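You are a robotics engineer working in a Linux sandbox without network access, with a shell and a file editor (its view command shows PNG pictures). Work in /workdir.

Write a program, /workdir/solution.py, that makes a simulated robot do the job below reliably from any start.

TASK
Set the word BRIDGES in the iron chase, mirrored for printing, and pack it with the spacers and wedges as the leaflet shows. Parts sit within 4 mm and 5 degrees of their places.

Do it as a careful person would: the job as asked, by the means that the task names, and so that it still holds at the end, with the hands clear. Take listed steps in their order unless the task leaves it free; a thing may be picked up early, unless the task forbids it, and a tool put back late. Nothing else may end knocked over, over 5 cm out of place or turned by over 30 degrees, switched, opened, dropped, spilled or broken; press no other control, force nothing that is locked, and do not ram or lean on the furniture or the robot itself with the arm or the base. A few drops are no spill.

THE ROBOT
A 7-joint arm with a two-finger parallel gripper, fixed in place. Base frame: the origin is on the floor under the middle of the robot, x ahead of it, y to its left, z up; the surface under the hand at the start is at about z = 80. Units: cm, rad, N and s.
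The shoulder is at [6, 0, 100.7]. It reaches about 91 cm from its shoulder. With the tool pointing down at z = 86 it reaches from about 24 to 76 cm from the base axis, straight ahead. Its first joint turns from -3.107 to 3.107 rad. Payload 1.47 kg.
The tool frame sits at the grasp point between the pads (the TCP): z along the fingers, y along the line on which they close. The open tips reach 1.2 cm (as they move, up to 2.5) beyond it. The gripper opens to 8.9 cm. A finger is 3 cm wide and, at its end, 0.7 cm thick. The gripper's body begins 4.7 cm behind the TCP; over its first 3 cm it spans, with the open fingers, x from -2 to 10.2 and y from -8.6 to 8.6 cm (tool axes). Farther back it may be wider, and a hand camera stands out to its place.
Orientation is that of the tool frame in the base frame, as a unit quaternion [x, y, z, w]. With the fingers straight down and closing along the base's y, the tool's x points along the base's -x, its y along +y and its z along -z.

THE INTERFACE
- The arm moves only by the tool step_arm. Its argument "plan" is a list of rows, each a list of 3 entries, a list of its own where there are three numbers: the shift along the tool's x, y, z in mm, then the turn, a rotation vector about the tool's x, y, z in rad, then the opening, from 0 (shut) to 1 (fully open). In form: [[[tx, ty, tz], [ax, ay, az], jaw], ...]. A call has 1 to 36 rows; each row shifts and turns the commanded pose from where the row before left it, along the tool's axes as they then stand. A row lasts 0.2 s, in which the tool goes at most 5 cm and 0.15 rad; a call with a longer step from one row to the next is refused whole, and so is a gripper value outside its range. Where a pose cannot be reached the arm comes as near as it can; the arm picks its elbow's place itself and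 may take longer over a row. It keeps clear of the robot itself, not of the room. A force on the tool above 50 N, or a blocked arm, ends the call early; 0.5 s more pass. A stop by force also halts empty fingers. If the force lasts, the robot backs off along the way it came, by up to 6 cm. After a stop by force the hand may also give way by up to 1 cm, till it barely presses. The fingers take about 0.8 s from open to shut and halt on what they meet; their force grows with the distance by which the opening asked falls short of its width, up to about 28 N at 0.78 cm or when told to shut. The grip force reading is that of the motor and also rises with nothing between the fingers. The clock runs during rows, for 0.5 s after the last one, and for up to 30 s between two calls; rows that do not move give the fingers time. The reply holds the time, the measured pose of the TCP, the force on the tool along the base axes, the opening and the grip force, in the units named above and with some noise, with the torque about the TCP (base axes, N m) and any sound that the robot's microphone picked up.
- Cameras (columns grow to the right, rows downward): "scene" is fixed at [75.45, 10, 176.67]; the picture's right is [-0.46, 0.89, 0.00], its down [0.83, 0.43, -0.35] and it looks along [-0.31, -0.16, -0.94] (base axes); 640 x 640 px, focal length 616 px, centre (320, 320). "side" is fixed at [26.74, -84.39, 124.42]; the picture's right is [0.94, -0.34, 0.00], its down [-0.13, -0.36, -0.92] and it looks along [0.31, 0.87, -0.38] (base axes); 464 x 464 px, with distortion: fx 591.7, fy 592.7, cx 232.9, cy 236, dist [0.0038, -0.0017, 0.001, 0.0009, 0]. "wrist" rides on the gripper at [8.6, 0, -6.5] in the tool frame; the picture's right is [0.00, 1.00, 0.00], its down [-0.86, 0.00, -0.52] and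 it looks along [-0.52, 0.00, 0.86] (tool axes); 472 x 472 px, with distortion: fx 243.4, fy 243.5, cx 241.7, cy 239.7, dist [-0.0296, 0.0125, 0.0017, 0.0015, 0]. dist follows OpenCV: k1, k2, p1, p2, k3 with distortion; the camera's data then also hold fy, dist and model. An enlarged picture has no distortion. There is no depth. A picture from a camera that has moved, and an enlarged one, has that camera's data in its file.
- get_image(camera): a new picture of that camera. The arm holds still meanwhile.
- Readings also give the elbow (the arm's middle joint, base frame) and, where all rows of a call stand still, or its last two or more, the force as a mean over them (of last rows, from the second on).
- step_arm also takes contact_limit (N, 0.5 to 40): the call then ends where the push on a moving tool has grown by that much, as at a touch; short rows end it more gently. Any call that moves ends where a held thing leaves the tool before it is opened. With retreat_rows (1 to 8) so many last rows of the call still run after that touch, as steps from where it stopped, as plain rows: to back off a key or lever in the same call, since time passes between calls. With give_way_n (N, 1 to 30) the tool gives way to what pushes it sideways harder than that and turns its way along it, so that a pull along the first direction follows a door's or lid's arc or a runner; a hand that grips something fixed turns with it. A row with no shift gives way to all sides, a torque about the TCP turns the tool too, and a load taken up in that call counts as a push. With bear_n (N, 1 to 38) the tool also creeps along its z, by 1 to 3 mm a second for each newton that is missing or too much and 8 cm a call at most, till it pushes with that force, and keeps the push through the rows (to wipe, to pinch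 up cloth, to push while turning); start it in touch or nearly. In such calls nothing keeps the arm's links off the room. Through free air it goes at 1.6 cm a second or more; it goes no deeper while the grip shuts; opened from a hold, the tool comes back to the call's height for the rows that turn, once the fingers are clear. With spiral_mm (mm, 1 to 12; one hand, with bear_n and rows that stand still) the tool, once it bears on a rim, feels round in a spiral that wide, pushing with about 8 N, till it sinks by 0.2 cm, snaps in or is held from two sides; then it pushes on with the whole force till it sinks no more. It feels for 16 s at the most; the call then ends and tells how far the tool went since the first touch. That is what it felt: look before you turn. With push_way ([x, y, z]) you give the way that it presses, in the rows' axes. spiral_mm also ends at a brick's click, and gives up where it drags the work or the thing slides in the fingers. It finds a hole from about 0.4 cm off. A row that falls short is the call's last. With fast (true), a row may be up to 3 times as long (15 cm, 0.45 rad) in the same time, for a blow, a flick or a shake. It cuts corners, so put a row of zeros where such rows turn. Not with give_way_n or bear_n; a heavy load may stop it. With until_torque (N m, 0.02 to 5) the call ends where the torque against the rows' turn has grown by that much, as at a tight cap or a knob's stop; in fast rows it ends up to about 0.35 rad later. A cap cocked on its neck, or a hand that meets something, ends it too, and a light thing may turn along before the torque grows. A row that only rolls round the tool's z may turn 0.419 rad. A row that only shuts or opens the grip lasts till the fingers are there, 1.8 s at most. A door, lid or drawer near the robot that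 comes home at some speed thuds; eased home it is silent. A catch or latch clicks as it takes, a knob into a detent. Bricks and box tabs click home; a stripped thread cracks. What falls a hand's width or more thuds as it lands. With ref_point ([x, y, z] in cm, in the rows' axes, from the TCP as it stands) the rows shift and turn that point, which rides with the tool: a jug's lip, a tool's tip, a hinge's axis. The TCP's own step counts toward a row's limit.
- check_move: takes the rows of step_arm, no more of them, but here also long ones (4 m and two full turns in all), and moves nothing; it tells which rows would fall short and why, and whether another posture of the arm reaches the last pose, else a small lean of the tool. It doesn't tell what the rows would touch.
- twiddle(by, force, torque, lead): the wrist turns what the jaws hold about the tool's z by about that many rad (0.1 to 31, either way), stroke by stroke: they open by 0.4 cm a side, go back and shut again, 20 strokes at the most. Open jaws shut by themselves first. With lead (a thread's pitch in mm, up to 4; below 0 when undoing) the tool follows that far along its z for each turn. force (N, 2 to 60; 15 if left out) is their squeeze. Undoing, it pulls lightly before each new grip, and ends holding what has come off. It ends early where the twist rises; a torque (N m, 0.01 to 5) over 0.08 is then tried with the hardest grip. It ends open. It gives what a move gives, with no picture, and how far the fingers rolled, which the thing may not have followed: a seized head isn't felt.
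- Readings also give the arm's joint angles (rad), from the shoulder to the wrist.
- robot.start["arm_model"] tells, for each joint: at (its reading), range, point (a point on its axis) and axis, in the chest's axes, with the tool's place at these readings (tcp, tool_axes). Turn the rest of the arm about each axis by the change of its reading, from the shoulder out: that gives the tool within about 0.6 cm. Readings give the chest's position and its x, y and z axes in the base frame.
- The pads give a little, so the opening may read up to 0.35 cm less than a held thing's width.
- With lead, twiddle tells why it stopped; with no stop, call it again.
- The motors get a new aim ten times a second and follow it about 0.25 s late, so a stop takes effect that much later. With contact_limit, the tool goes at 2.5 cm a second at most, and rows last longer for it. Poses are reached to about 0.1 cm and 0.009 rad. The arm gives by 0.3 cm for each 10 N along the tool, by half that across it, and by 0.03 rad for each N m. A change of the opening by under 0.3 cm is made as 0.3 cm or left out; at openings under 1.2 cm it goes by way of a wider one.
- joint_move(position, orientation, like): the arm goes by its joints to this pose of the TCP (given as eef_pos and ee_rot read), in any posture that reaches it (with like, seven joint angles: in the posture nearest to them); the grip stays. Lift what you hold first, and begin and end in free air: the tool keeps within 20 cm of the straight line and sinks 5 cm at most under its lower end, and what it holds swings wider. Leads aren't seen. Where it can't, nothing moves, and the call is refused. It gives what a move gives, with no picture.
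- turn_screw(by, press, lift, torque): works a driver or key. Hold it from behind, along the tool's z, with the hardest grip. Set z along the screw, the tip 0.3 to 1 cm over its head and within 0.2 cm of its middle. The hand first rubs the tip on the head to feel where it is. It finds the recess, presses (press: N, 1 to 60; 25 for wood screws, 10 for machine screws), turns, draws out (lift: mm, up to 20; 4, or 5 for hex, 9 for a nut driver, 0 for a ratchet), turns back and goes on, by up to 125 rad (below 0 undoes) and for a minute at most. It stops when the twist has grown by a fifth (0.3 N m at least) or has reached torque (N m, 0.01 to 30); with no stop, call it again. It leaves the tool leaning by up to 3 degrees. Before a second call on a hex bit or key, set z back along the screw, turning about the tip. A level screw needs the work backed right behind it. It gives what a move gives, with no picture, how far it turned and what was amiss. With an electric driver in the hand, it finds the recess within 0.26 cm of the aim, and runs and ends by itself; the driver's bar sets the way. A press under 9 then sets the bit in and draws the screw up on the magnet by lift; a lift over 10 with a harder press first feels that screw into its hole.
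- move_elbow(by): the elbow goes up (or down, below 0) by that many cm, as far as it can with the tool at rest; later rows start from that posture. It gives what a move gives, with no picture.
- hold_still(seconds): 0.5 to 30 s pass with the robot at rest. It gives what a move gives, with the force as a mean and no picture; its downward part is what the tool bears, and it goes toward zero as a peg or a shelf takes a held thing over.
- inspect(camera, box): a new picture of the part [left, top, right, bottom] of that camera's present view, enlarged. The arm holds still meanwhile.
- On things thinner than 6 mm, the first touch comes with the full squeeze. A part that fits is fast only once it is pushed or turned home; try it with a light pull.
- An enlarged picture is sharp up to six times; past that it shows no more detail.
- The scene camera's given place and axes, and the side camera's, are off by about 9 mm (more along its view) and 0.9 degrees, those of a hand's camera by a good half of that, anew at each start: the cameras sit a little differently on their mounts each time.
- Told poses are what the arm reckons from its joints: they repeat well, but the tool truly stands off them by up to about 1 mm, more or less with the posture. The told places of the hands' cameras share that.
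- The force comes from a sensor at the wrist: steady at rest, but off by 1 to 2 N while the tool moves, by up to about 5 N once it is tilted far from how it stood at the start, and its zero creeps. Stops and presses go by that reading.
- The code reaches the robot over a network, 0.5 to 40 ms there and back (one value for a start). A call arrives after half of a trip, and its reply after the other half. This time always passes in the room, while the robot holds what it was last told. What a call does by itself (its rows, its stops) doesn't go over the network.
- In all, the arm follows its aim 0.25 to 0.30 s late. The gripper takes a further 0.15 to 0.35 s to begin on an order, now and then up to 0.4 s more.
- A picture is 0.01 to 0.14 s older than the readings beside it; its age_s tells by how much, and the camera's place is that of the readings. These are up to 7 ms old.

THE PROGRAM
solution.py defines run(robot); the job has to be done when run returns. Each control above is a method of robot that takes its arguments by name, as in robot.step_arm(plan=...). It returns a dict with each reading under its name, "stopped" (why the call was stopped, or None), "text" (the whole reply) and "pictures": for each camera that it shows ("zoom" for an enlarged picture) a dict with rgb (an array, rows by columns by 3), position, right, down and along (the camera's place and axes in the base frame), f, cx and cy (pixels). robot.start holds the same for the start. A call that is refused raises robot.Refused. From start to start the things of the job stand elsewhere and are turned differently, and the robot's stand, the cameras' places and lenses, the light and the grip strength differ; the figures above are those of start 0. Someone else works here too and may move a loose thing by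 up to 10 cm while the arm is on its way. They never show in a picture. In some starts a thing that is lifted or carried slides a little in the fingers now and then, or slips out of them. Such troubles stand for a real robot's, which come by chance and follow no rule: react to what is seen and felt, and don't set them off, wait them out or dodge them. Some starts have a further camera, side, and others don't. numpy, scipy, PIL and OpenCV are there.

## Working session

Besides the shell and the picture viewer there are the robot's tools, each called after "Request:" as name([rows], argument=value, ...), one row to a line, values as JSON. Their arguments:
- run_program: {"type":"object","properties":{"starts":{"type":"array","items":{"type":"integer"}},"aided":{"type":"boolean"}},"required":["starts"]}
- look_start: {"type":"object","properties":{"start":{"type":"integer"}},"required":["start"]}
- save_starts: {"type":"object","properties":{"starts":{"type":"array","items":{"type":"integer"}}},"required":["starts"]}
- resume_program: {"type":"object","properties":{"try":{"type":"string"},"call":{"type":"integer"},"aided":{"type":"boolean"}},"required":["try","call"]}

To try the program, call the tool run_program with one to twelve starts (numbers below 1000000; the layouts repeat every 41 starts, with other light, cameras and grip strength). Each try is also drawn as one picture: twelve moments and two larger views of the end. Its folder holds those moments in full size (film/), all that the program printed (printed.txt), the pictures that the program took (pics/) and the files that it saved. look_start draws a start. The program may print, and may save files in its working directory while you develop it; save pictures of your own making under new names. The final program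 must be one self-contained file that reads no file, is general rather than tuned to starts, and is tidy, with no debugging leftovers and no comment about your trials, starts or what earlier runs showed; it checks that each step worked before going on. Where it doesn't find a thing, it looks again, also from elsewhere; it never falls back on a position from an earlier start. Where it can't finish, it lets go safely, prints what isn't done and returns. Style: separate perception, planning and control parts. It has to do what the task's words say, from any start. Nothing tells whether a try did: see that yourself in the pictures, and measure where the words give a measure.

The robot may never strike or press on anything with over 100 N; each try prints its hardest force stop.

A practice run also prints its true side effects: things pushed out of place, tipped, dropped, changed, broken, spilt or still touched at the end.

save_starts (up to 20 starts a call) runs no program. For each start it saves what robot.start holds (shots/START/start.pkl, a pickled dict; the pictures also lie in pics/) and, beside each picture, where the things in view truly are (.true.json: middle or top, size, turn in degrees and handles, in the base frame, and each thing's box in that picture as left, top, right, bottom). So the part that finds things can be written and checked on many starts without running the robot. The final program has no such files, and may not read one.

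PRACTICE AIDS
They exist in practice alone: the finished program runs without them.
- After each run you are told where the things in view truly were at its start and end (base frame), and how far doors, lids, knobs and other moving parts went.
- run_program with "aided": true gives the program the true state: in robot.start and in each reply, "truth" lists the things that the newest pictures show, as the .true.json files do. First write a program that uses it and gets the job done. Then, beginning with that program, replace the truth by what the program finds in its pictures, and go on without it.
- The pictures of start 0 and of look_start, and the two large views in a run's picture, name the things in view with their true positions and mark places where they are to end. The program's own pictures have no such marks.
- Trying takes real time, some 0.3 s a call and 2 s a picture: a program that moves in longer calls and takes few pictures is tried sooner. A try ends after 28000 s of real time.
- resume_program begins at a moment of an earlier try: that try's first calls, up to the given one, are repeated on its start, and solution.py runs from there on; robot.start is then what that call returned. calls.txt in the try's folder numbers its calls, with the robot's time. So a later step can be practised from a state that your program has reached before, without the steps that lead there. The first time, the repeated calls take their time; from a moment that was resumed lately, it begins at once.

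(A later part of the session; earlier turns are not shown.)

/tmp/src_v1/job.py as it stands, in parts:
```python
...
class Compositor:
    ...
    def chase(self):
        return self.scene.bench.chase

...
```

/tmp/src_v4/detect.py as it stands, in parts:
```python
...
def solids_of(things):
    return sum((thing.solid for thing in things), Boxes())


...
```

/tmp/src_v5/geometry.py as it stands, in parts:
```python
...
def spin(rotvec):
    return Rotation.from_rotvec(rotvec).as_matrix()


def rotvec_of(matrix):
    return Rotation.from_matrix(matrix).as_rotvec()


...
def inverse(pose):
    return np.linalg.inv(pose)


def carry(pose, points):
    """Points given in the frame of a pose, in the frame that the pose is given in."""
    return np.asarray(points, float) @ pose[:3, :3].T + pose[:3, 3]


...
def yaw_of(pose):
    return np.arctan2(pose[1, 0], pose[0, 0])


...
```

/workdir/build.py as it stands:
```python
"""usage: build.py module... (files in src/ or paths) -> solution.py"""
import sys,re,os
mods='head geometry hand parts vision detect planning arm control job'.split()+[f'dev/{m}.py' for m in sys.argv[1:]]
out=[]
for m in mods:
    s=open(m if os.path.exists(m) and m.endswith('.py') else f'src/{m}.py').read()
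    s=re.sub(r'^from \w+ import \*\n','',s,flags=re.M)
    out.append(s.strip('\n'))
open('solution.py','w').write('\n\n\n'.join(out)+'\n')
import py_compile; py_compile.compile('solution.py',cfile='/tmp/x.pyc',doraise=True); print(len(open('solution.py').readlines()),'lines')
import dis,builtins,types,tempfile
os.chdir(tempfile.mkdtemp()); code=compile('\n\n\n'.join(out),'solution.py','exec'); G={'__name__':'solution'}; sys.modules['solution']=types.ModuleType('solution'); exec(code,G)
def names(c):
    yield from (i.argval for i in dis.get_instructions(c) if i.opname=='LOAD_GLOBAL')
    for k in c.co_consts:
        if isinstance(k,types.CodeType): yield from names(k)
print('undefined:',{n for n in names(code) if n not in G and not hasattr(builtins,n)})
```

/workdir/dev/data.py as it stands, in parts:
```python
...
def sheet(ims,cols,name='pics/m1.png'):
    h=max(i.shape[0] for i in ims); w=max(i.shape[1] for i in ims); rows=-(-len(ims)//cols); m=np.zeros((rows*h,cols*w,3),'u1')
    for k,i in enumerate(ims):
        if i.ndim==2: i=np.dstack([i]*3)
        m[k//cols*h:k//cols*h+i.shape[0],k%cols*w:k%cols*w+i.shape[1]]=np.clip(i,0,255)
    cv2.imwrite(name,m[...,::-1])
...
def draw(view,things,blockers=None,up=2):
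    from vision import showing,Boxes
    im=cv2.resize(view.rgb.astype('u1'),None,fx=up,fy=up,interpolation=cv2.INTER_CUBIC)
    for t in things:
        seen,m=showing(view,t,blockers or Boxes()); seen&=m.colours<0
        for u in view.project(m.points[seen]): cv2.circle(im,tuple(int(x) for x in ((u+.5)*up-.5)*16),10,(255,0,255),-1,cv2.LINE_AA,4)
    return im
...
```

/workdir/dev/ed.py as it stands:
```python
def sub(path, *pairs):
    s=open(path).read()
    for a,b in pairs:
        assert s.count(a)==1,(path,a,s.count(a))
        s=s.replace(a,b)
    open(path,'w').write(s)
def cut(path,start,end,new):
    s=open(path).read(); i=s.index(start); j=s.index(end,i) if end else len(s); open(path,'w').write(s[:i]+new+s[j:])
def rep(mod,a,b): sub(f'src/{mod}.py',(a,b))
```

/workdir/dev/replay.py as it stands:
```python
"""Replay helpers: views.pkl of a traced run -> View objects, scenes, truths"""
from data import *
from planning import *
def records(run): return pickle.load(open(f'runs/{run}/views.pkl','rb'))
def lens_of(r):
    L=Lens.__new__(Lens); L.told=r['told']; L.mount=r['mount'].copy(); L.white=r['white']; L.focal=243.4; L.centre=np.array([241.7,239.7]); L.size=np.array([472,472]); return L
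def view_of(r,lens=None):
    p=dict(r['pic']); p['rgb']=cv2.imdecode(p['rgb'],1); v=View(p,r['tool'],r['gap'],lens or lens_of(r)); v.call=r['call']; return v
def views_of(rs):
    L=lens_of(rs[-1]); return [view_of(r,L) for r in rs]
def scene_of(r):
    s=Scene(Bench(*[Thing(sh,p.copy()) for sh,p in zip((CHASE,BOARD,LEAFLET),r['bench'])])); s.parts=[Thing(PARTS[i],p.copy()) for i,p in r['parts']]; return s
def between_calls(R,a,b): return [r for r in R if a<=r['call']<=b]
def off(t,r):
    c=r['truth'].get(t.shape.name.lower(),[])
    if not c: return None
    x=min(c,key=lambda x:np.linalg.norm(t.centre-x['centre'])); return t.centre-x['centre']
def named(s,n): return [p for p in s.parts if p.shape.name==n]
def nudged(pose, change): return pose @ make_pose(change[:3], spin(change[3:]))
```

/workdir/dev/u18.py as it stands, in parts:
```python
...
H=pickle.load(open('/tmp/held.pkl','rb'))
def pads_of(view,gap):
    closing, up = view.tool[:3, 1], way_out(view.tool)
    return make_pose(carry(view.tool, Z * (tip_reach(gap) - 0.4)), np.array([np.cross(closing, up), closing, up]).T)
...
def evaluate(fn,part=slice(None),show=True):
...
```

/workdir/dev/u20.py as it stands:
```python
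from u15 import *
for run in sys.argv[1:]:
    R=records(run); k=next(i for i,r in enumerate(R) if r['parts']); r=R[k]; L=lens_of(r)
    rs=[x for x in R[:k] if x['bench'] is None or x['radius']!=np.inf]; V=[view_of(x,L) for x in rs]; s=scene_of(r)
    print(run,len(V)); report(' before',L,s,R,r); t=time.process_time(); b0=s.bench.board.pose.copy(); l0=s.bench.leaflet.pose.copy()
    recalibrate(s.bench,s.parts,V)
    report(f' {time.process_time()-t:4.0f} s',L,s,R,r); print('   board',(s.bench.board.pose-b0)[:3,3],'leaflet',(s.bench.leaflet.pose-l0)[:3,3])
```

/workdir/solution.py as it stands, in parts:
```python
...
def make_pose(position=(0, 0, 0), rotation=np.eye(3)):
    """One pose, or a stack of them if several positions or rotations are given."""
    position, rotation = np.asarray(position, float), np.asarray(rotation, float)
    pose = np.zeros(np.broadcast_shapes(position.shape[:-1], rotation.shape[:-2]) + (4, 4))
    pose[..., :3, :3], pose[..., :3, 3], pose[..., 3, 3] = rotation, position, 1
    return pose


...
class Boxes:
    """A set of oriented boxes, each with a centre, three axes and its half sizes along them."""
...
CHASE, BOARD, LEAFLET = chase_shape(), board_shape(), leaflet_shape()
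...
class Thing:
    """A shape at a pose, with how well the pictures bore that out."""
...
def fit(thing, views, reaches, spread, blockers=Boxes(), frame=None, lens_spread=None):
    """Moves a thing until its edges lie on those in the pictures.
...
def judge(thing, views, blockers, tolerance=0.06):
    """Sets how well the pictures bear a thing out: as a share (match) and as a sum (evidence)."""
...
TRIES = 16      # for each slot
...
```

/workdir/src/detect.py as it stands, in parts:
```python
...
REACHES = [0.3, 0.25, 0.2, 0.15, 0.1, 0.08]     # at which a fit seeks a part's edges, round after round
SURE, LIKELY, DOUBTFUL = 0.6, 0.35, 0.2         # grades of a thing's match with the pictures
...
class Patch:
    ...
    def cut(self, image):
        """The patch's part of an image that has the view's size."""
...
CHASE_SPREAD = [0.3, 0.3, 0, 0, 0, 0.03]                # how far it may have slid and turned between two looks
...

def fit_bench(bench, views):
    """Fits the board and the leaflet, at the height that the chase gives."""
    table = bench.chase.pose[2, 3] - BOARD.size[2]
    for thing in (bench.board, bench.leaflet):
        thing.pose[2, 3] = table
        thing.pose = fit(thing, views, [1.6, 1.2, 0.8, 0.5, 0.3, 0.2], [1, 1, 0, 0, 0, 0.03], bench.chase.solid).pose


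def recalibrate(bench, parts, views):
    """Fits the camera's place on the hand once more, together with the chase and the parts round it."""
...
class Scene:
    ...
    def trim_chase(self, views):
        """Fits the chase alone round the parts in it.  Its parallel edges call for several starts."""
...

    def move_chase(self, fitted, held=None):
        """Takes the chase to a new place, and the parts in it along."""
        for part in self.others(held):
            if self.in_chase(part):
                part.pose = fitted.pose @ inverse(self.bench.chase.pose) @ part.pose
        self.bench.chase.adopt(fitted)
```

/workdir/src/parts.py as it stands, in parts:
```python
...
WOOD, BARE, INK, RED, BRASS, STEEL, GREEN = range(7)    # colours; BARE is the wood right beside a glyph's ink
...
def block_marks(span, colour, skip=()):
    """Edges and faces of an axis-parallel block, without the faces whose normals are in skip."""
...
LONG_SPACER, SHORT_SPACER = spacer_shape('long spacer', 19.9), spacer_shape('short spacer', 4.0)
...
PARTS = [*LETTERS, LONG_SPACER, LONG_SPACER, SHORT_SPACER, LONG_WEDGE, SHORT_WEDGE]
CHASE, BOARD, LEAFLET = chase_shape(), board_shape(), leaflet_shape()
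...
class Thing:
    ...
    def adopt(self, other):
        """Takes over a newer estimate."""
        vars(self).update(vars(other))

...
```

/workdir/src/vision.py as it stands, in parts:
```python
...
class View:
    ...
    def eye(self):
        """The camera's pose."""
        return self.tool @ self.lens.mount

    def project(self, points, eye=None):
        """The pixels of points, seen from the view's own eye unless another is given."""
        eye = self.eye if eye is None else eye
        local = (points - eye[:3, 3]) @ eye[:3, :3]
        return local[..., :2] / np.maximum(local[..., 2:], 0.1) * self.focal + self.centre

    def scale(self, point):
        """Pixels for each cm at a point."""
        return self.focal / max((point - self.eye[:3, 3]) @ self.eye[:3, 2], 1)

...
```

```bash
cd /workdir; cat > dev/u21.py <<'EOF'
from replay import *
import glob
for run in sys.argv[1:]:
    R=records(run); k=next(i for i,r in enumerate(R) if r['parts']); r=R[k]; L=lens_of(r)
    rs=[x for x in R[:k] if x['bench'] is None or x['radius']!=np.inf]; V=[view_of(x,L) for x in rs]; s=scene_of(r); T=r['truth']
    def rp(tag):
        b=s.bench; print(run,tag,'board',(b.board.centre-T['typesetting board'][0]['centre'])[:2],round(np.degrees(yaw_of(b.board.pose))+90,2),'leaflet vs chase',carry(inverse(b.chase.pose),b.leaflet.pose[:3,3]),round(np.degrees(yaw_of(b.leaflet.pose))+90,2),flush=True)
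    rp('before'); fit_bench(s.bench,V); rp('after ')
EOF
(python3 dev/u21.py 022_start21 022_start22 022_start24 019_start0 019_start12 018_start7 018_start9 018_start10 > /tmp/o1.txt 2>&1 &  python3 dev/u21.py 019_start16 019_start18 019_start19 019_start7 018_start3 018_start11 018_start12 018_start14 > /tmp/o2.txt 2>&1; wait); cat /tmp/o1.txt /tmp/o2.txt
```

```text
022_start21 before board [0.04 0.02] -0.0 leaflet vs chase [ 1.39  7.46 -1.5 ] -0.03
022_start21 after  board [0.05 0.02] -0.0 leaflet vs chase [ 1.43  7.47 -1.5 ] -0.0
022_start22 before board [-0.02  0.02] 0.51 leaflet vs chase [ 1.37  8.21 -1.5 ] 0.91
022_start22 after  board [-0.02 -0.06] 0.18 leaflet vs chase [ 1.76  8.22 -1.5 ] 0.94
022_start24 before board [-0.15  0.03] 0.08 leaflet vs chase [ 1.36  8.3  -1.5 ] 1.16
022_start24 after  board [-0.12  0.01] 0.06 leaflet vs chase [ 1.53  8.29 -1.5 ] 1.18
019_start0 before board [-0.11 -0.02] -0.01 leaflet vs chase [ 1.38  7.43 -1.5 ] -0.09
019_start0 after  board [-0.09 -0.01] -0.05 leaflet vs chase [ 1.39  7.43 -1.5 ] -0.08
019_start12 before board [0.02 0.05] 0.05 leaflet vs chase [ 1.37  7.44 -1.5 ] -0.05
019_start12 after  board [0.02 0.04] 0.01 leaflet vs chase [ 1.5   7.81 -1.5 ] 1.38
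018_start7 before board [0.03 0.02] -0.03 leaflet vs chase [ 1.38  7.46 -1.5 ] -0.07
018_start7 after  board [0.05 0.02] -0.0 leaflet vs chase [ 1.41  7.48 -1.5 ] -0.02
018_start9 before board [-0.04  0.07] 0.01 leaflet vs chase [ 1.42  7.46 -1.5 ] -0.0
018_start9 after  board [-0.02  0.07] 0.02 leaflet vs chase [ 1.4   7.47 -1.5 ] 0.0
018_start10 before board [ 0.01 -0.04] 0.03 leaflet vs chase [ 1.42  7.45 -1.5 ] 0.06
018_start10 after  board [ 0.04 -0.05] 0.03 leaflet vs chase [ 1.47  7.47 -1.5 ] 0.08
019_start16 before board [ 0.85 -0.07] 1.89 leaflet vs chase [ 1.38  7.46 -1.5 ] -0.05
019_start16 after  board [0.02 0.01] 0.0 leaflet vs chase [ 1.4   7.47 -1.5 ] -0.02
019_start18 before board [-0.01  0.06] 0.02 leaflet vs chase [ 1.37  7.46 -1.5 ] -0.02
019_start18 after  board [-0.01  0.04] 0.03 leaflet vs chase [ 1.48  7.76 -1.5 ] 1.18
019_start19 before board [-0.05  0.  ] 0.02 leaflet vs chase [ 1.49  8.43 -1.5 ] 1.65
019_start19 after  board [-0.04  0.01] 0.01 leaflet vs chase [ 1.51  8.28 -1.5 ] 1.01
019_start7 before board [0.03 0.01] 0.01 leaflet vs chase [ 1.43  7.46 -1.5 ] 0.02
019_start7 after  board [0.05 0.02] 0.01 leaflet vs chase [ 1.42  7.47 -1.5 ] 0.02
018_start3 before board [-0.01  0.06] 0.05 leaflet vs chase [ 1.48  8.19 -1.5 ] 2.45
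018_start3 after  board [-0.01  0.06] 0.02 leaflet vs chase [ 1.52  7.97 -1.5 ] 1.86
018_start11 before board [ 0.01 -0.02] -0.02 leaflet vs chase [ 1.46  8.71 -1.5 ] 2.26
018_start11 after  board [ 0.01 -0.02] -0.03 leaflet vs chase [ 1.53  8.33 -1.5 ] 0.96
018_start12 before board [0.03 0.05] 0.07 leaflet vs chase [ 1.37  7.45 -1.5 ] -0.02
018_start12 after  board [0.03 0.03] 0.02 leaflet vs chase [ 1.51  7.68 -1.5 ] 1.06
018_start14 before board [-0.08  0.01] -0.0 leaflet vs chase [ 1.57  7.97 -1.5 ] 1.76
018_start14 after  board [-0.07  0.02] -0.0 leaflet vs chase [ 1.55  7.92 -1.5 ] 1.58
```

```bash
cd /workdir; python3 build.py trace; grep -n "def fit_together\|def recalibrate\|def trim_chase\|def take_stock\|TRIES = " solution.py
cat > dev/u22.py <<'EOF'
from replay import *
for run in sys.argv[1:]:
    R=records(run); k=next(i for i,r in enumerate(R) if r['parts']); r=R[k]; L=lens_of(r)
    rs=[x for x in R[:k] if x['bench'] is None or x['radius']!=np.inf]; V=[view_of(x,L) for x in rs]; s=scene_of(r); b=s.bench
    for nm,t in (('leaflet',b.leaflet),):
      for dy in (0,-.6,-1.2,.6):
        t0=time.process_time()
        f=fit(Thing(t.shape,t.pose@make_pose(dy*Y)),V,[.8,.5,.3,.2],[1,1,0,0,0,.03],b.chase.solid); judge(f,V,b.chase.solid,.15)
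        print(run,nm,dy,carry(inverse(b.chase.pose),f.pose[:3,3])[:2],round(np.degrees(yaw_of(f.pose))+90,2),round(f.match,2),round(f.evidence,1),round(time.process_time()-t0,1),flush=True)
    if run==sys.argv[1]:
        good=Thing(LEAFLET,b.chase.pose@make_pose([1.4,7.46,-1.5])); W=[V[i] for i in (1,3,7)]
        sheet([draw(v,[t],Boxes()) for t in (b.leaflet,good) for v in W],3)
EOF
python3 dev/u22.py 018_start11 018_start3 022_start22 022_start24 019_start19 018_start14 019_start0
```

```text
2493 lines
undefined: set()
683:def fit_together(things, frames, spreads, lens_spread, views, reaches, blockers):
1180:def recalibrate(bench, parts, views):
1284:    def trim_chase(self, views):
1983:    def take_stock(self):
2300:TRIES = 24      # for each slot
018_start11 leaflet 0 [1.54 8.42] 1.26 0.61 4.1 1.1
018_start11 leaflet -0.6 [1.55 8.08] 2.02 0.64 4.4 0.8
018_start11 leaflet -1.2 [1.4  7.48] -0.02 0.9 7.0 0.7
018_start11 leaflet 0.6 [1.62 8.69] 2.27 0.54 3.4 0.8
018_start3 leaflet 0 [1.52 7.94] 1.82 0.66 4.5 0.9
018_start3 leaflet -0.6 [1.41 7.47] 0.03 0.88 6.7 0.8
018_start3 leaflet -1.2 [1.59 6.93] 2.07 0.33 1.6 0.8
018_start3 leaflet 0.6 [1.46 8.22] 0.88 0.67 4.5 0.8
022_start22 leaflet 0 [1.76 8.21] 0.96 0.61 4.3 0.8
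022_start22 leaflet -0.6 [1.57 7.49] 0.53 0.7 5.3 0.8
022_start22 leaflet -1.2 [1.72 6.81] 2.36 0.29 0.9 0.8
022_start22 leaflet 0.6 [1.76 8.23] 0.94 0.61 4.3 0.8
022_start24 leaflet 0 [1.53 8.29] 1.19 0.6 4.2 0.8
022_start24 leaflet -0.6 [1.55 7.6 ] 0.82 0.65 4.8 0.7
022_start24 leaflet -1.2 [1.7  6.86] 2.18 0.28 0.8 0.8
022_start24 leaflet 0.6 [1.53 8.29] 1.19 0.6 4.2 0.7
019_start19 leaflet 0 [1.5  8.29] 1.12 0.66 4.8 0.9
019_start19 leaflet -0.6 [1.52 7.83] 1.51 0.66 4.9 0.7
019_start19 leaflet -1.2 [1.39 7.46] 0.01 0.83 6.8 0.8
019_start19 leaflet 0.6 [1.56 8.53] 2.01 0.58 4.0 0.7
018_start14 leaflet 0 [1.55 7.86] 1.42 0.7 5.4 0.9
018_start14 leaflet -0.6 [1.4  7.46] -0.04 0.91 7.5 0.8
018_start14 leaflet -1.2 [1.65 6.82] 2.18 0.32 1.3 0.8
018_start14 leaflet 0.6 [1.49 8.14] 0.92 0.68 5.1 0.8
019_start0 leaflet 0 [1.39 7.43] -0.08 0.89 7.3 0.9
019_start0 leaflet -0.6 [1.37 7.41] -0.21 0.88 7.2 0.8
019_start0 leaflet -1.2 [1.06 6.22] 0.0 0.19 -0.2 0.8
019_start0 leaflet 0.6 [1.4  7.44] -0.06 0.89 7.3 0.8
```

View /workdir/pics/m1.png

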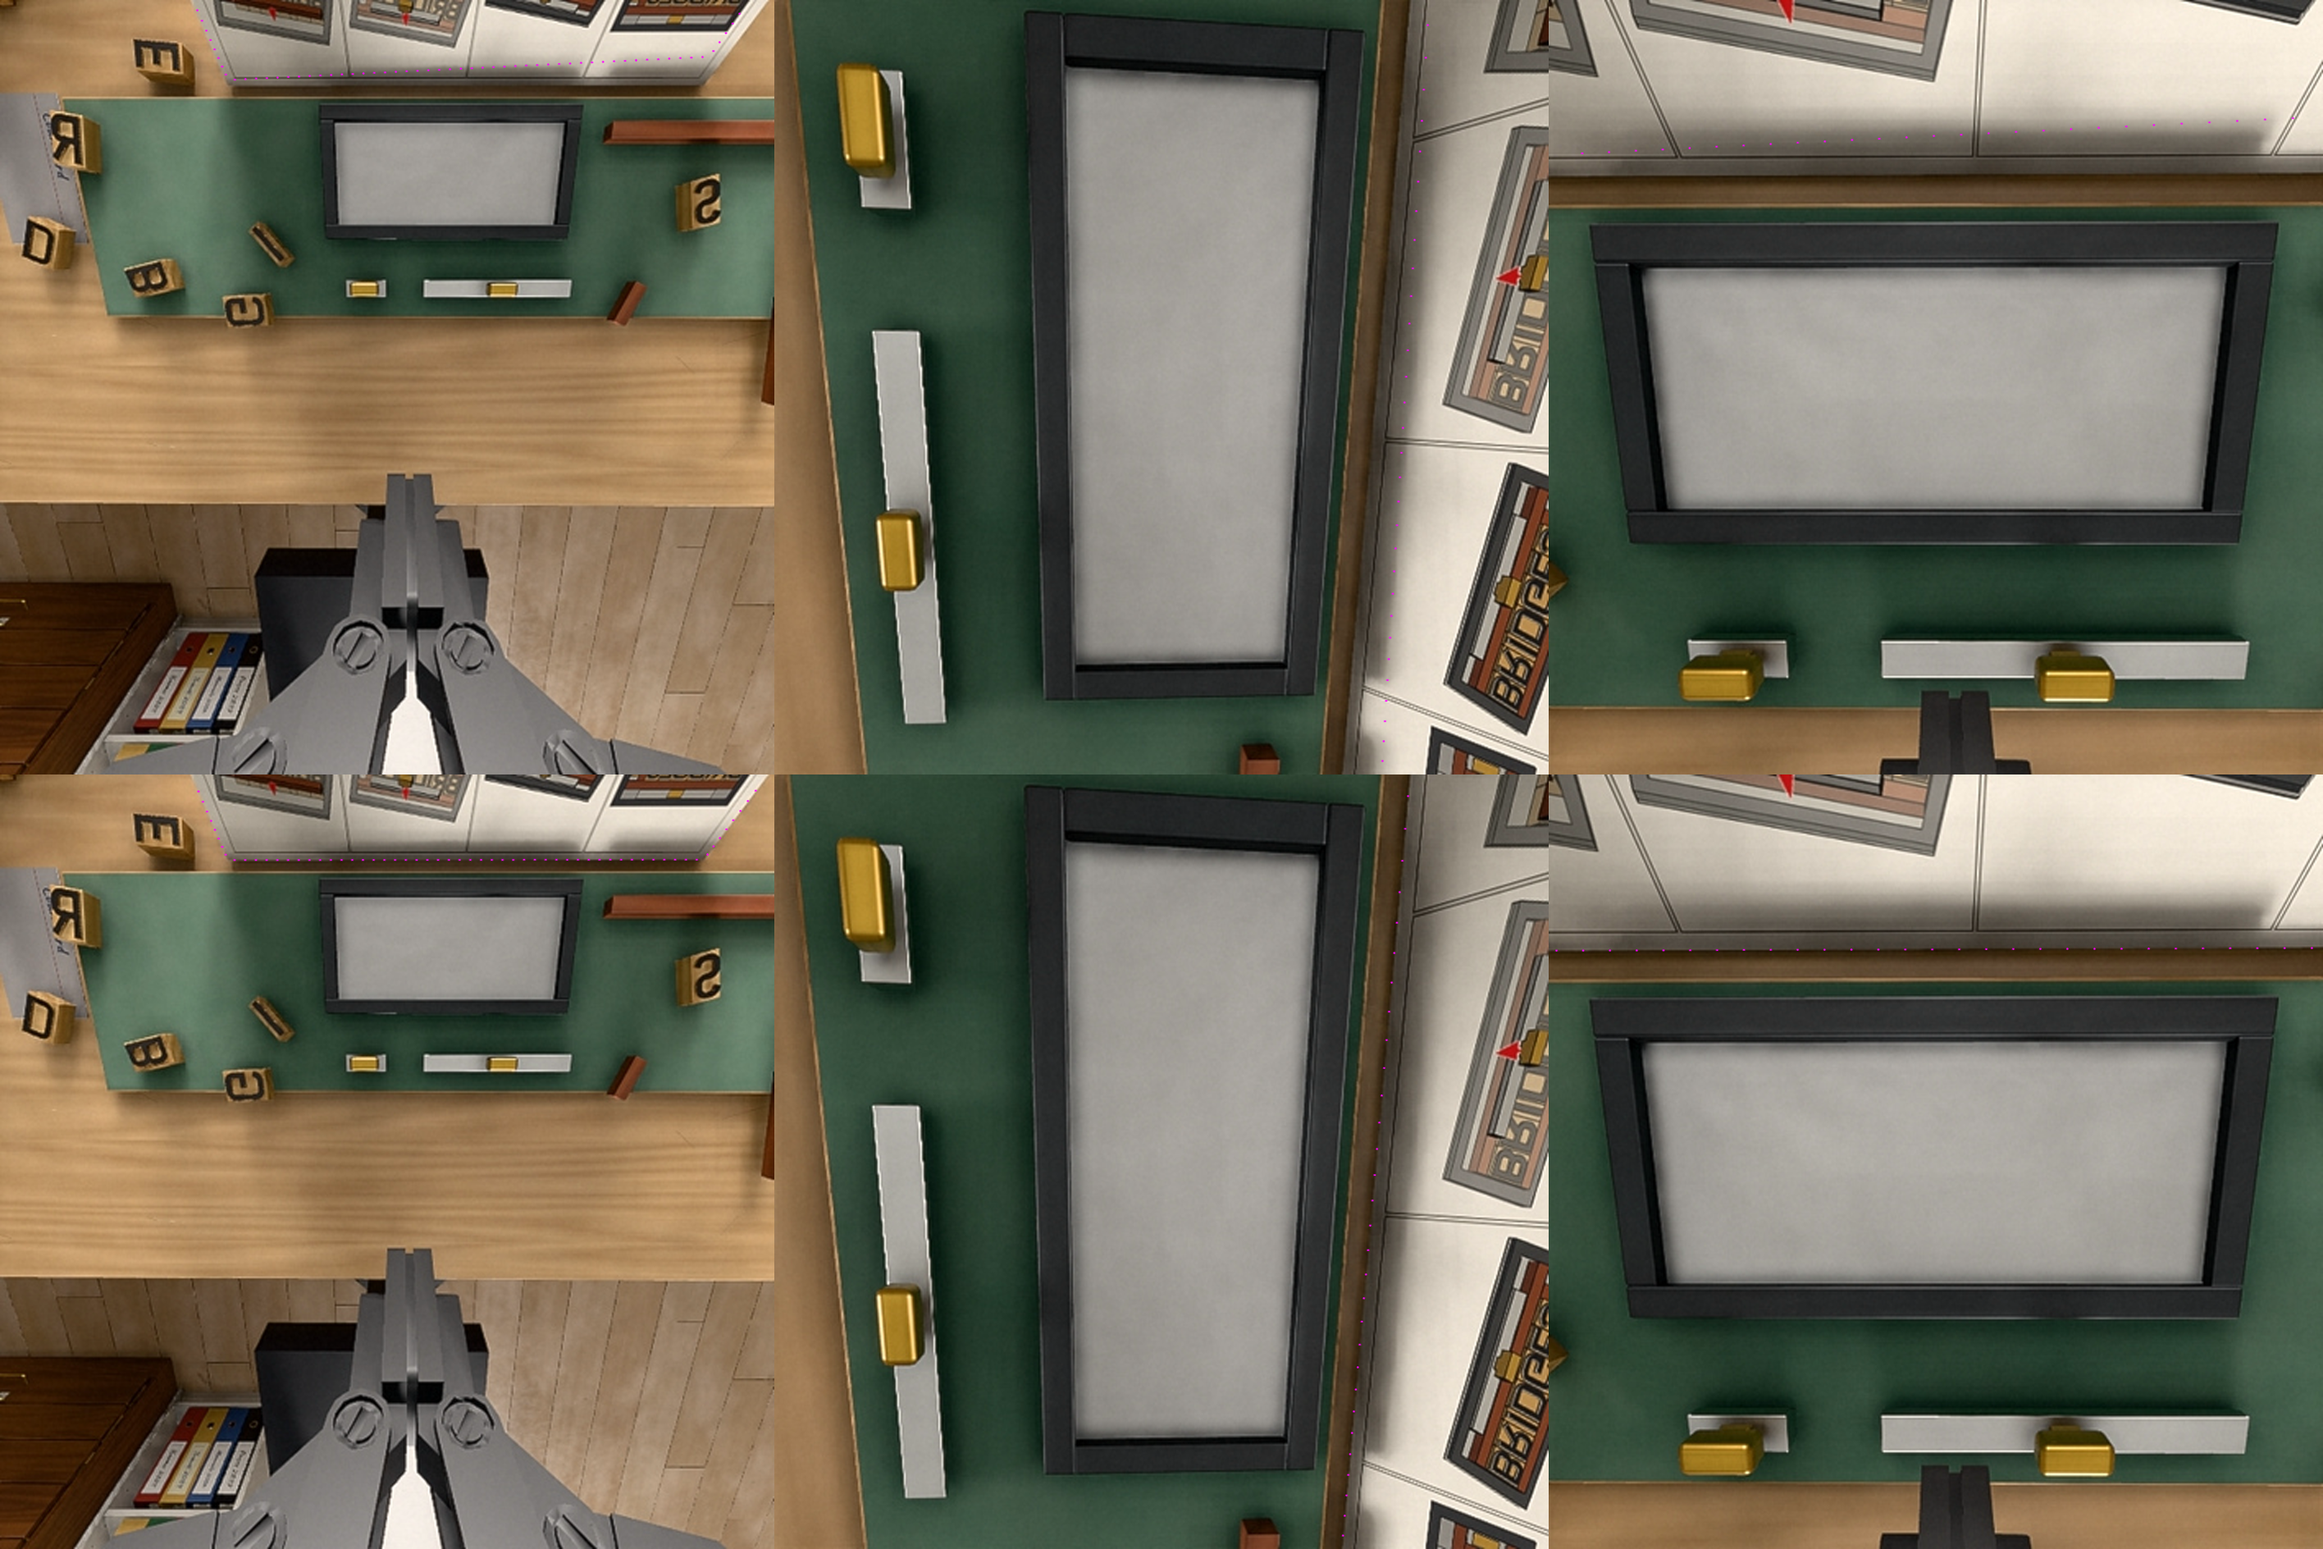

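```bash
cd /workdir; cat > /tmp/e3.py <<'EOF'
import sys; sys.path.insert(0,'dev')
from ed import *
cut('src/detect.py','def fit_bench(bench','def recalibrate(','''def best_fit(thing, moves, views, reaches, spread, blockers, tolerance):
    """The best fit from a thing's pose and from poses beside it, as parallel edges may catch a single fit."""
    starts = [thing] + [Thing(thing.shape, thing.pose @ move) for move in moves]
    fits = [judge(fit(start, views, reaches, spread, blockers), views, blockers, tolerance) for start in starts]
    return max(fits, key=lambda fitted: fitted.match + 0.04 * (fitted is fits[0]))


def fit_bench(bench, views):
    """Fits the board and the leaflet, at the height that the chase gives."""
    spread, blockers = [1, 1, 0, 0, 0, 0.03], bench.chase.solid
    moves = [make_pose(y * Y, spin(yaw * Z)) for y in (-1.2, -0.8, -0.4, 0.6) for yaw in (-0.02, 0, 0.02)]
    for thing in (bench.board, bench.leaflet):
        thing.pose[2, 3] = bench.chase.pose[2, 3] - BOARD.size[2]
        rough = fit(thing, views, [1.6, 1.2, 0.8, 0.5], spread, blockers)
        thing.pose = best_fit(rough, moves, views, [0.6, 0.4, 0.3, 0.2], spread, blockers, 0.15).pose


''')
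cut('src/detect.py','    def trim_chase(self','    def move_chase(','''    def trim_chase(self, views):
        """Fits the chase alone, round the parts in it."""
        moves = [make_pose(0.3 * way) for way in (X, -X, Y, -Y)]
        fitted = best_fit(self.bench.chase, moves, views, REACHES[3:], CHASE_SPREAD, solids_of(self.parts), 0.06)
        if fitted.match > LIKELY:
            self.bench.chase.adopt(fitted)

''')
EOF
python3 /tmp/e3.py; sed -i 's/rp(.before.); fit_bench(s.bench,V); rp(.after .)/rp("before"); t=time.process_time(); fit_bench(s.bench,V[:11]); rp("first "); recalibrate(s.bench,s.parts,V); rp(f"{time.process_time()-t:4.0f} s")/' dev/u21.py
(python3 dev/u21.py 022_start21 022_start22 022_start24 019_start0 019_start12 018_start7  > /tmp/o1.txt 2>&1 &  python3 dev/u21.py 019_start16 019_start18 019_start19 018_start3 018_start11 018_start14 > /tmp/o2.txt 2>&1; wait); cat /tmp/o1.txt /tmp/o2.txt
```

```text
022_start21 before board [0.04 0.02] -0.0 leaflet vs chase [ 1.39  7.46 -1.5 ] -0.03
022_start21 first  board [0.04 0.02] -0.0 leaflet vs chase [ 1.4   7.46 -1.5 ] -0.03
022_start21   52 s board [0.04 0.02] -0.0 leaflet vs chase [ 1.43  7.46 -1.5 ] -0.0
022_start22 before board [-0.02  0.02] 0.51 leaflet vs chase [ 1.37  8.21 -1.5 ] 0.91
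022_start22 first  board [-0.02  0.02] 0.52 leaflet vs chase [ 1.41  7.47 -1.5 ] 0.66
022_start22   46 s board [-0.    0.06] -0.02 leaflet vs chase [ 1.44  7.43 -1.5 ] 0.04
022_start24 before board [-0.15  0.03] 0.08 leaflet vs chase [ 1.36  8.3  -1.5 ] 1.16
022_start24 first  board [-0.15  0.03] 0.08 leaflet vs chase [ 1.47  7.42 -1.5 ] 0.06
022_start24   45 s board [-0.13  0.04] 0.06 leaflet vs chase [ 1.45  7.42 -1.5 ] 0.05
019_start0 before board [-0.11 -0.02] -0.01 leaflet vs chase [ 1.38  7.43 -1.5 ] -0.09
019_start0 first  board [-0.11 -0.02] -0.0 leaflet vs chase [ 1.38  7.43 -1.5 ] -0.09
019_start0   46 s board [-0.08 -0.01] -0.05 leaflet vs chase [ 1.39  7.44 -1.5 ] -0.09
019_start12 before board [0.02 0.05] 0.05 leaflet vs chase [ 1.37  7.44 -1.5 ] -0.05
019_start12 first  board [0.02 0.05] 0.05 leaflet vs chase [ 1.37  7.44 -1.5 ] -0.05
019_start12   48 s board [0.03 0.04] 0.01 leaflet vs chase [ 1.41  7.45 -1.5 ] 0.0
018_start7 before board [0.03 0.02] -0.03 leaflet vs chase [ 1.38  7.46 -1.5 ] -0.07
018_start7 first  board [0.03 0.02] -0.03 leaflet vs chase [ 1.38  7.46 -1.5 ] -0.07
018_start7   47 s board [0.03 0.02] 0.0 leaflet vs chase [ 1.4   7.45 -1.5 ] -0.02
019_start16 before board [ 0.85 -0.07] 1.89 leaflet vs chase [ 1.38  7.46 -1.5 ] -0.05
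019_start16 first  board [0.01 0.02] -0.01 leaflet vs chase [ 1.38  7.46 -1.5 ] -0.05
019_start16   51 s board [0.01 0.02] 0.01 leaflet vs chase [ 1.39  7.46 -1.5 ] -0.01
019_start18 before board [-0.01  0.06] 0.02 leaflet vs chase [ 1.37  7.46 -1.5 ] -0.02
019_start18 first  board [-0.01  0.06] 0.02 leaflet vs chase [ 1.38  7.46 -1.5 ] -0.01
019_start18   46 s board [-0.01  0.04] 0.03 leaflet vs chase [ 1.39  7.46 -1.5 ] 0.01
019_start19 before board [-0.05  0.  ] 0.02 leaflet vs chase [ 1.49  8.43 -1.5 ] 1.65
019_start19 first  board [-0.05  0.  ] 0.02 leaflet vs chase [ 1.4   7.46 -1.5 ] 0.02
019_start19   44 s board [-0.02  0.  ] 0.02 leaflet vs chase [ 1.39  7.46 -1.5 ] 0.01
018_start3 before board [-0.01  0.06] 0.05 leaflet vs chase [ 1.48  8.19 -1.5 ] 2.45
018_start3 first  board [-0.02  0.06] 0.05 leaflet vs chase [ 1.42  7.47 -1.5 ] 0.04
018_start3   47 s board [-0.01  0.07] 0.02 leaflet vs chase [ 1.41  7.46 -1.5 ] 0.02
018_start11 before board [ 0.01 -0.02] -0.02 leaflet vs chase [ 1.46  8.71 -1.5 ] 2.26
018_start11 first  board [ 0.   -0.02] -0.01 leaflet vs chase [ 1.41  7.48 -1.5 ] 0.0
018_start11   47 s board [ 0.02 -0.02] -0.03 leaflet vs chase [ 1.39  7.48 -1.5 ] -0.03
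018_start14 before board [-0.08  0.01] -0.0 leaflet vs chase [ 1.57  7.97 -1.5 ] 1.76
018_start14 first  board [-0.08  0.01] -0.0 leaflet vs chase [ 1.4   7.46 -1.5 ] -0.03
018_start14   50 s board [-0.07  0.02] -0.01 leaflet vs chase [ 1.4   7.46 -1.5 ] -0.04
```

```bash
cd /workdir
cat > dev/u23.py <<'EOF'
from u18 import *
def make(lat=.08,yaw=.015,side=.06,sinks=(0,.25,.5),turns=(0,-.1,.1),gain=.05,rise=.12,reaches=(.25,.15,.1),wide_gain=.2,keep=False):
    def fn(part,view,gap):
        pads=pads_of(view,gap); rel=inverse(pads)@part.pose
        def trial(start,reaches,spread):
            f=judge(fit(Thing(part.shape,pads@start@rel),[view],reaches,spread,frame=pads),[view],Boxes())
            d=inverse(pads)@f.pose@inverse(rel); f.d=d
            return f
        best=trial(np.eye(4),[.15,.1],[.03,lat,.05,0,.01,yaw]); base=best.match
        for s in sinks:
            for t in turns:
                f=trial(make_pose(-s*Z,spin(t*Y)),list(reaches),[side,lat,.2,0,.06,yaw])
                if f.d[2,3]<rise and f.match>max(best.match,base+gain,LIKELY): best=f
        if best.match<SURE:
            f=trial(np.eye(4),[.7,.5,.35,.25,.15,.1],[.5,lat,.5,0,.15,yaw])
            if f.match>max(best.match+wide_gain,LIKELY): best=f
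        if not keep:
            d=best.d; best.pose=pads@make_pose(d[:3,3]*[1,0,1],spin(rotvec_of(d[:3,:3])*Y))@rel
        return best
    return fn
if __name__=='__main__':
    for a in sys.argv[2:]:
        print('==',a,flush=True); evaluate(eval(f'make({a})'),show=sys.argv[1]=='1')
EOF
(timeout 560 python3 dev/u23.py 1 "" > /tmp/o1.txt 2>&1 &  timeout 560 python3 dev/u18.py > /tmp/o2.txt 2>&1; wait); cat /tmp/o1.txt /tmp/o2.txt
```

```text
== 
015_start1 1030 short spacer [0.12 0.02 7.71 0.64 0.03 0.16 1.18 0.59] prior [ 0.01 -0.07  0.08] 0 180
015_start5 562 short spacer [ 0.05 -0.3   1.28  0.94  0.07 -0.2   0.28  0.93] prior [ 0.12 -0.01  0.03] 90 90
015_start8 166 long spacer [ 0.05 -0.36  0.68  0.88  0.05 -0.3   0.71  0.88] prior [ 0.02 -0.02 -0.01] 3 3
015_start8 730 short spacer [-0.13 -0.46  2.02  0.65 -0.02  0.32  0.17  0.57] prior [-0.03 -0.04 -0.07] 0 0
015_start8 805 short spacer [-0.13 -0.46  2.04  0.77 -0.11 -0.4   1.75  0.76] prior [-0.03 -0.02 -0.07] 0 0
015_start8 961 short spacer [-0.08 -0.45  1.79  0.7  -0.08 -0.43  0.77  0.7 ] prior [ 0.02 -0.02 -0.05] 0 0
017_start6 577 short spacer [ 0.04 -0.02  4.58  0.8   0.06 -0.06  3.08  0.78] prior [-0.06  0.06  0.26] 0 1
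017_start8 166 long spacer [ 0.04 -0.37  1.19  0.88  0.04 -0.29  0.7   0.87] prior [ 0.01  0.04 -0.01] 3 3
017_start8 731 long spacer [0.08 0.47 0.32 0.87 0.04 0.75 0.32 0.85] prior [ 0.06 -0.07 -0.01] 90 90
018_start10 505 letter S [-0.08  0.03  4.5   0.89 -0.06  0.02  3.17  0.89] prior [ 0.02  0.01 -0.03] 90 90
018_start10 645 short spacer [-0.09 -0.42  1.41  0.91 -0.07 -0.34  0.19  0.89] prior [-0.03 -0.09 -0.05] 90 90
018_start15 367 letter E [-0.03 -0.15 14.95  0.35 -0.09  0.25 16.27  0.19] prior [-0.07 -0.01 -0.08] 16 0
018_start9 752 short spacer [-0.03 -0.39  1.24  0.92  0.03 -0.09  1.43  0.9 ] prior [ 0.03 -0.04 -0.01] 90 90
019_start0 647 short spacer [ 0.03 -0.16  5.77  0.45  0.02 -0.13  5.67  0.46] prior [0.1  0.   0.04] 29 29
019_start0 703 short spacer [ 0.12 -0.01  4.4   0.8   0.07  0.08  4.35  0.78] prior [0.04 0.04 0.21] 0 0
022_start24 118 long spacer [-0.17 -0.46  2.16  0.89 -0.14 -0.18  0.41  0.89] prior [-0.08 -0.07 -0.06] 3 3
022_start24 545 short spacer [ 0.02 -0.14  8.21  0.63 -0.04 -0.08  4.65  0.57] prior [-0.12 -0.1   0.02] 0 180
letters 240 rms [0.05 0.06 1.05] bad 2 m 0.66 | slid rms [0.06 0.08 1.55] bad 4
long sp 85 rms [0.1  0.11 0.47] bad 4 m 0.91 | slid rms [0.1  0.18 1.19] bad 6
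other 126 rms [0.05 0.12 1.53] bad 11 m 0.73 | slid rms [0.05 0.11 1.53] bad 8
cpu each 0.13640591760199555
017_start6 577 short spacer [0.02 0.01 4.4  0.78 0.   0.03 4.14 0.76] prior [-0.06  0.06  0.26] 0 1
017_start8 731 long spacer [0.07 0.42 0.32 0.86 0.05 0.74 0.32 0.85] prior [ 0.06 -0.07 -0.01] 90 90
018_start15 367 letter E [-0.07 -0.1  15.55  0.29 -0.09  0.24 16.27  0.18] prior [-0.07 -0.01 -0.08] 16 0
018_start9 379 letter D [-0.01  0.1  10.51  0.48  0.11  0.65  2.72  0.26] prior [ 0.08 -0.04  0.33] 0 2
018_start9 381 letter D [-0.07  0.02 10.74  0.49 -0.07  0.   11.45  0.5 ] prior [-0.06 -0.04  0.03] 13 2
022_start22 118 long spacer [0.25 0.51 1.01 0.5  0.32 0.09 0.51 0.39] prior [ 0.27  0.07 -0.01] 3 3
022_start22 120 long spacer [0.24 0.54 0.96 0.53 0.24 0.73 1.16 0.56] prior [0.24 0.03 0.54] 4 3
022_start22 153 long spacer [0.07 0.51 0.7  0.49 0.08 0.74 1.36 0.54] prior [ 0.08 -0.02  0.49] 4 3
022_start22 364 letter D [-0.04  0.19  6.46  0.37 -0.04  0.19  6.49  0.37] prior [ 0.02 -0.03  0.41] 0 2
022_start22 366 letter D [0.03 0.18 6.5  0.34 0.06 0.54 4.   0.17] prior [0.03 0.03 0.18] 8 2
letters 240 rms [0.05 0.07 1.58] bad 5 m 0.64 | slid rms [0.07 0.19 3.76] bad 58
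long sp 85 rms [0.09 0.13 0.4 ] bad 4 m 0.8 | slid rms [0.1  0.23 1.46] bad 14
other 126 rms [0.05 0.07 0.82] bad 1 m 0.69 | slid rms [0.06 0.1  1.79] bad 10
cpu each 0.05770058593015521
```

```bash
cd /workdir; cat > dev/u24.py <<'EOF'
from u23 import *
want=[('015_start8',730),('018_start10',645),('022_start24',118),('022_start24',545),('015_start1',1030),('015_start8',166)]
ims=[]
for run,r,i in H:
    if (run,r['call']) in want:
        p=scene_of(r).parts[i]; v=view_of(r)
        a=make(sinks=(),keep=True)(p,v,r['gap']); b=make(keep=True)(p,v,r['gap']); print(run,r['call'],round(a.match,2),round(b.match,2),round(a.evidence,1),round(b.evidence,1),a.d[:3,3],b.d[:3,3])
        for t in (a,b):
            im=draw(v,[t],Boxes()); k=im.shape[0]/v.rgb.shape[0]; c=(v.project(p.centre)*k).astype(int); h=int(min(3.2*v.scale(p.centre)*k,im.shape[0]//2)); c=np.clip(c,h,im.shape[0]-h)
            ims.append(cv2.resize(im[c[1]-h:c[1]+h,c[0]-h:c[0]+h],(400,400)))
sheet(ims,4)
EOF
python3 dev/u24.py
```

```text
015_start1 1030 0.52 0.64 3.9 5.6 [ 0.01 -0.01  0.02] [ 0.02  0.   -0.21]
015_start8 166 0.78 0.88 8.2 10.2 [ 0.02 -0.   -0.02] [ 0.04 -0.02 -0.32]
015_start8 730 0.58 0.65 2.7 3.5 [-0.01 -0.02  0.  ] [-0.05 -0.02 -0.43]
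018_start10 645 0.84 0.91 7.3 8.7 [ 0.    0.01 -0.01] [-0.09  0.   -0.38]
022_start24 118 0.83 0.89 7.8 9.0 [-0.02  0.03 -0.  ] [-0.07  0.02 -0.4 ]
022_start24 545 0.51 0.63 3.8 5.6 [ 0.    0.05 -0.  ] [ 0.04  0.03 -0.33]
```

View /workdir/pics/m1.png

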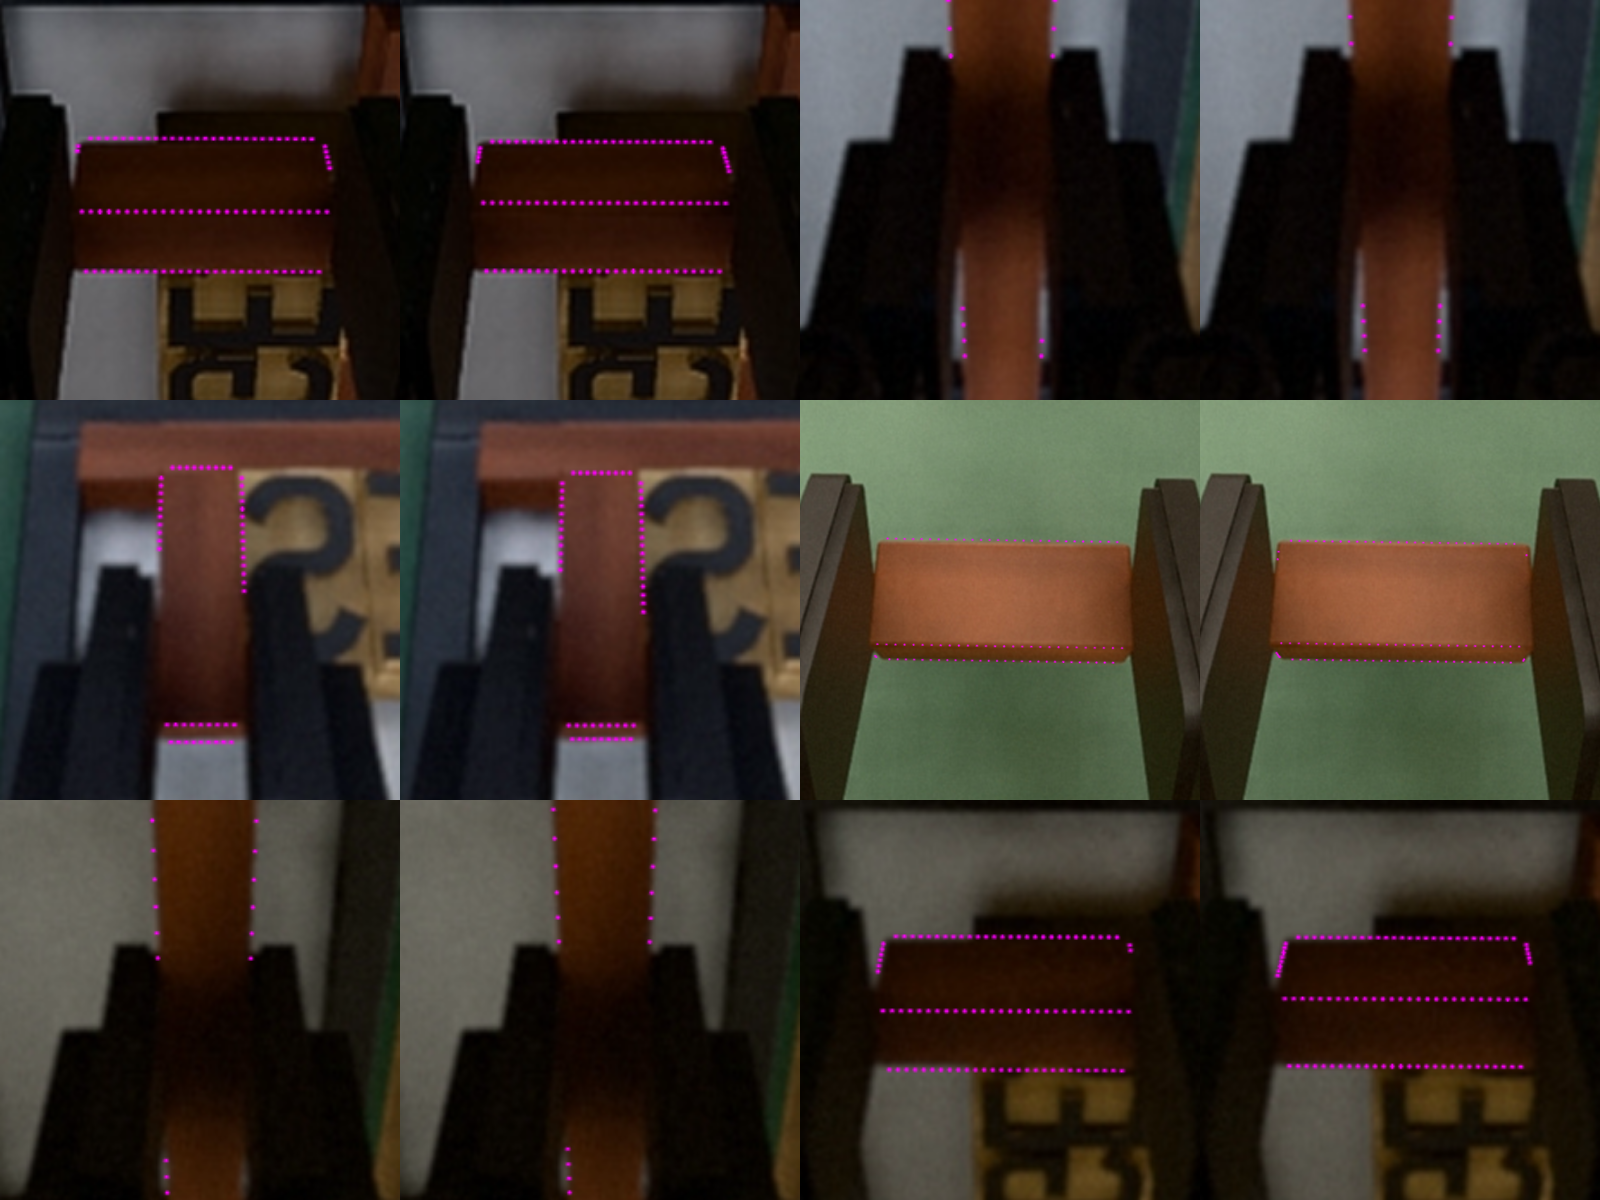

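```bash
cd /workdir; cat > dev/u25.py <<'EOF'
from u23 import *
import u18
u18.H[:]=[h for h in H if PARTS[h[1]['parts'][h[2]][0]].kind==sys.argv[1]]
for a in sys.argv[2:]:
    e,rest=(a.split(';')+[''])[:2]; e=float(e)
    for sh in (LONG_SPACER,SHORT_SPACER): sh.marks=block_marks(np.array(sh.handle)+e*np.array([1,-1]*3),RED)
    print('==',a,flush=True); evaluate(eval(f'make({rest})'),show=False)
EOF
(timeout 560 python3 dev/u25.py spacer 0.015 0.03 0.045 "0.03;gain=.08" 2>/dev/null | grep -v "^letters" > /tmp/o1.txt &  timeout 560 python3 dev/u25.py spacer "0.02;gain=.08" "0.03;gain=.1" "0.03;gain=.08,side=.03" "0.03;gain=.08,lat=.04" 2>/dev/null | grep -v "^letters" > /tmp/o2.txt; wait); cat /tmp/o1.txt /tmp/o2.txt
```

```text
== 0.015
long sp 85 rms [0.09 0.09 0.67] bad 2 m 0.9 | slid rms [0.08 0.21 1.29] bad 11
other 76 rms [0.05 0.08 0.93] bad 1 m 0.76 | slid rms [0.06 0.11 1.54] bad 3
cpu each 0.13873035248447205
== 0.03
long sp 85 rms [0.09 0.13 1.79] bad 5 m 0.89 | slid rms [0.09 0.26 1.58] bad 23
other 76 rms [0.05 0.07 0.99] bad 1 m 0.76 | slid rms [0.06 0.12 1.73] bad 4
cpu each 0.133944855689441
== 0.045
long sp 85 rms [0.1  0.16 3.19] bad 21 m 0.84 | slid rms [0.1  0.33 2.02] bad 43
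other 76 rms [0.06 0.1  1.52] bad 5 m 0.71 | slid rms [0.09 0.14 2.71] bad 10
cpu each 0.13416366970496887
== 0.03;gain=.08
long sp 85 rms [0.09 0.12 1.6 ] bad 4 m 0.87 | slid rms [0.09 0.27 1.56] bad 27
other 76 rms [0.05 0.07 0.9 ] bad 1 m 0.76 | slid rms [0.06 0.13 1.81] bad 6
cpu each 0.13668454107142855
== 0.02;gain=.08
long sp 85 rms [0.09 0.08 0.72] bad 1 m 0.88 | slid rms [0.09 0.23 1.31] bad 14
other 76 rms [0.05 0.07 0.9 ] bad 1 m 0.76 | slid rms [0.06 0.11 1.75] bad 3
cpu each 0.13805786032608694
== 0.03;gain=.1
long sp 85 rms [0.09 0.1  1.52] bad 3 m 0.86 | slid rms [0.09 0.27 1.62] bad 27
other 76 rms [0.05 0.07 0.83] bad 1 m 0.75 | slid rms [0.06 0.13 1.82] bad 6
cpu each 0.13249167822360247
== 0.03;gain=.08,side=.03
long sp 85 rms [0.09 0.1  1.79] bad 2 m 0.86 | slid rms [0.09 0.27 1.66] bad 24
other 76 rms [0.05 0.07 0.84] bad 1 m 0.75 | slid rms [0.06 0.13 1.82] bad 6
cpu each 0.13411551336335403
== 0.03;gain=.08,lat=.04
long sp 85 rms [0.09 0.11 1.73] bad 3 m 0.87 | slid rms [0.09 0.29 1.53] bad 31
other 76 rms [0.05 0.07 0.9 ] bad 1 m 0.75 | slid rms [0.07 0.13 1.8 ] bad 5
cpu each 0.1390529541832298
```

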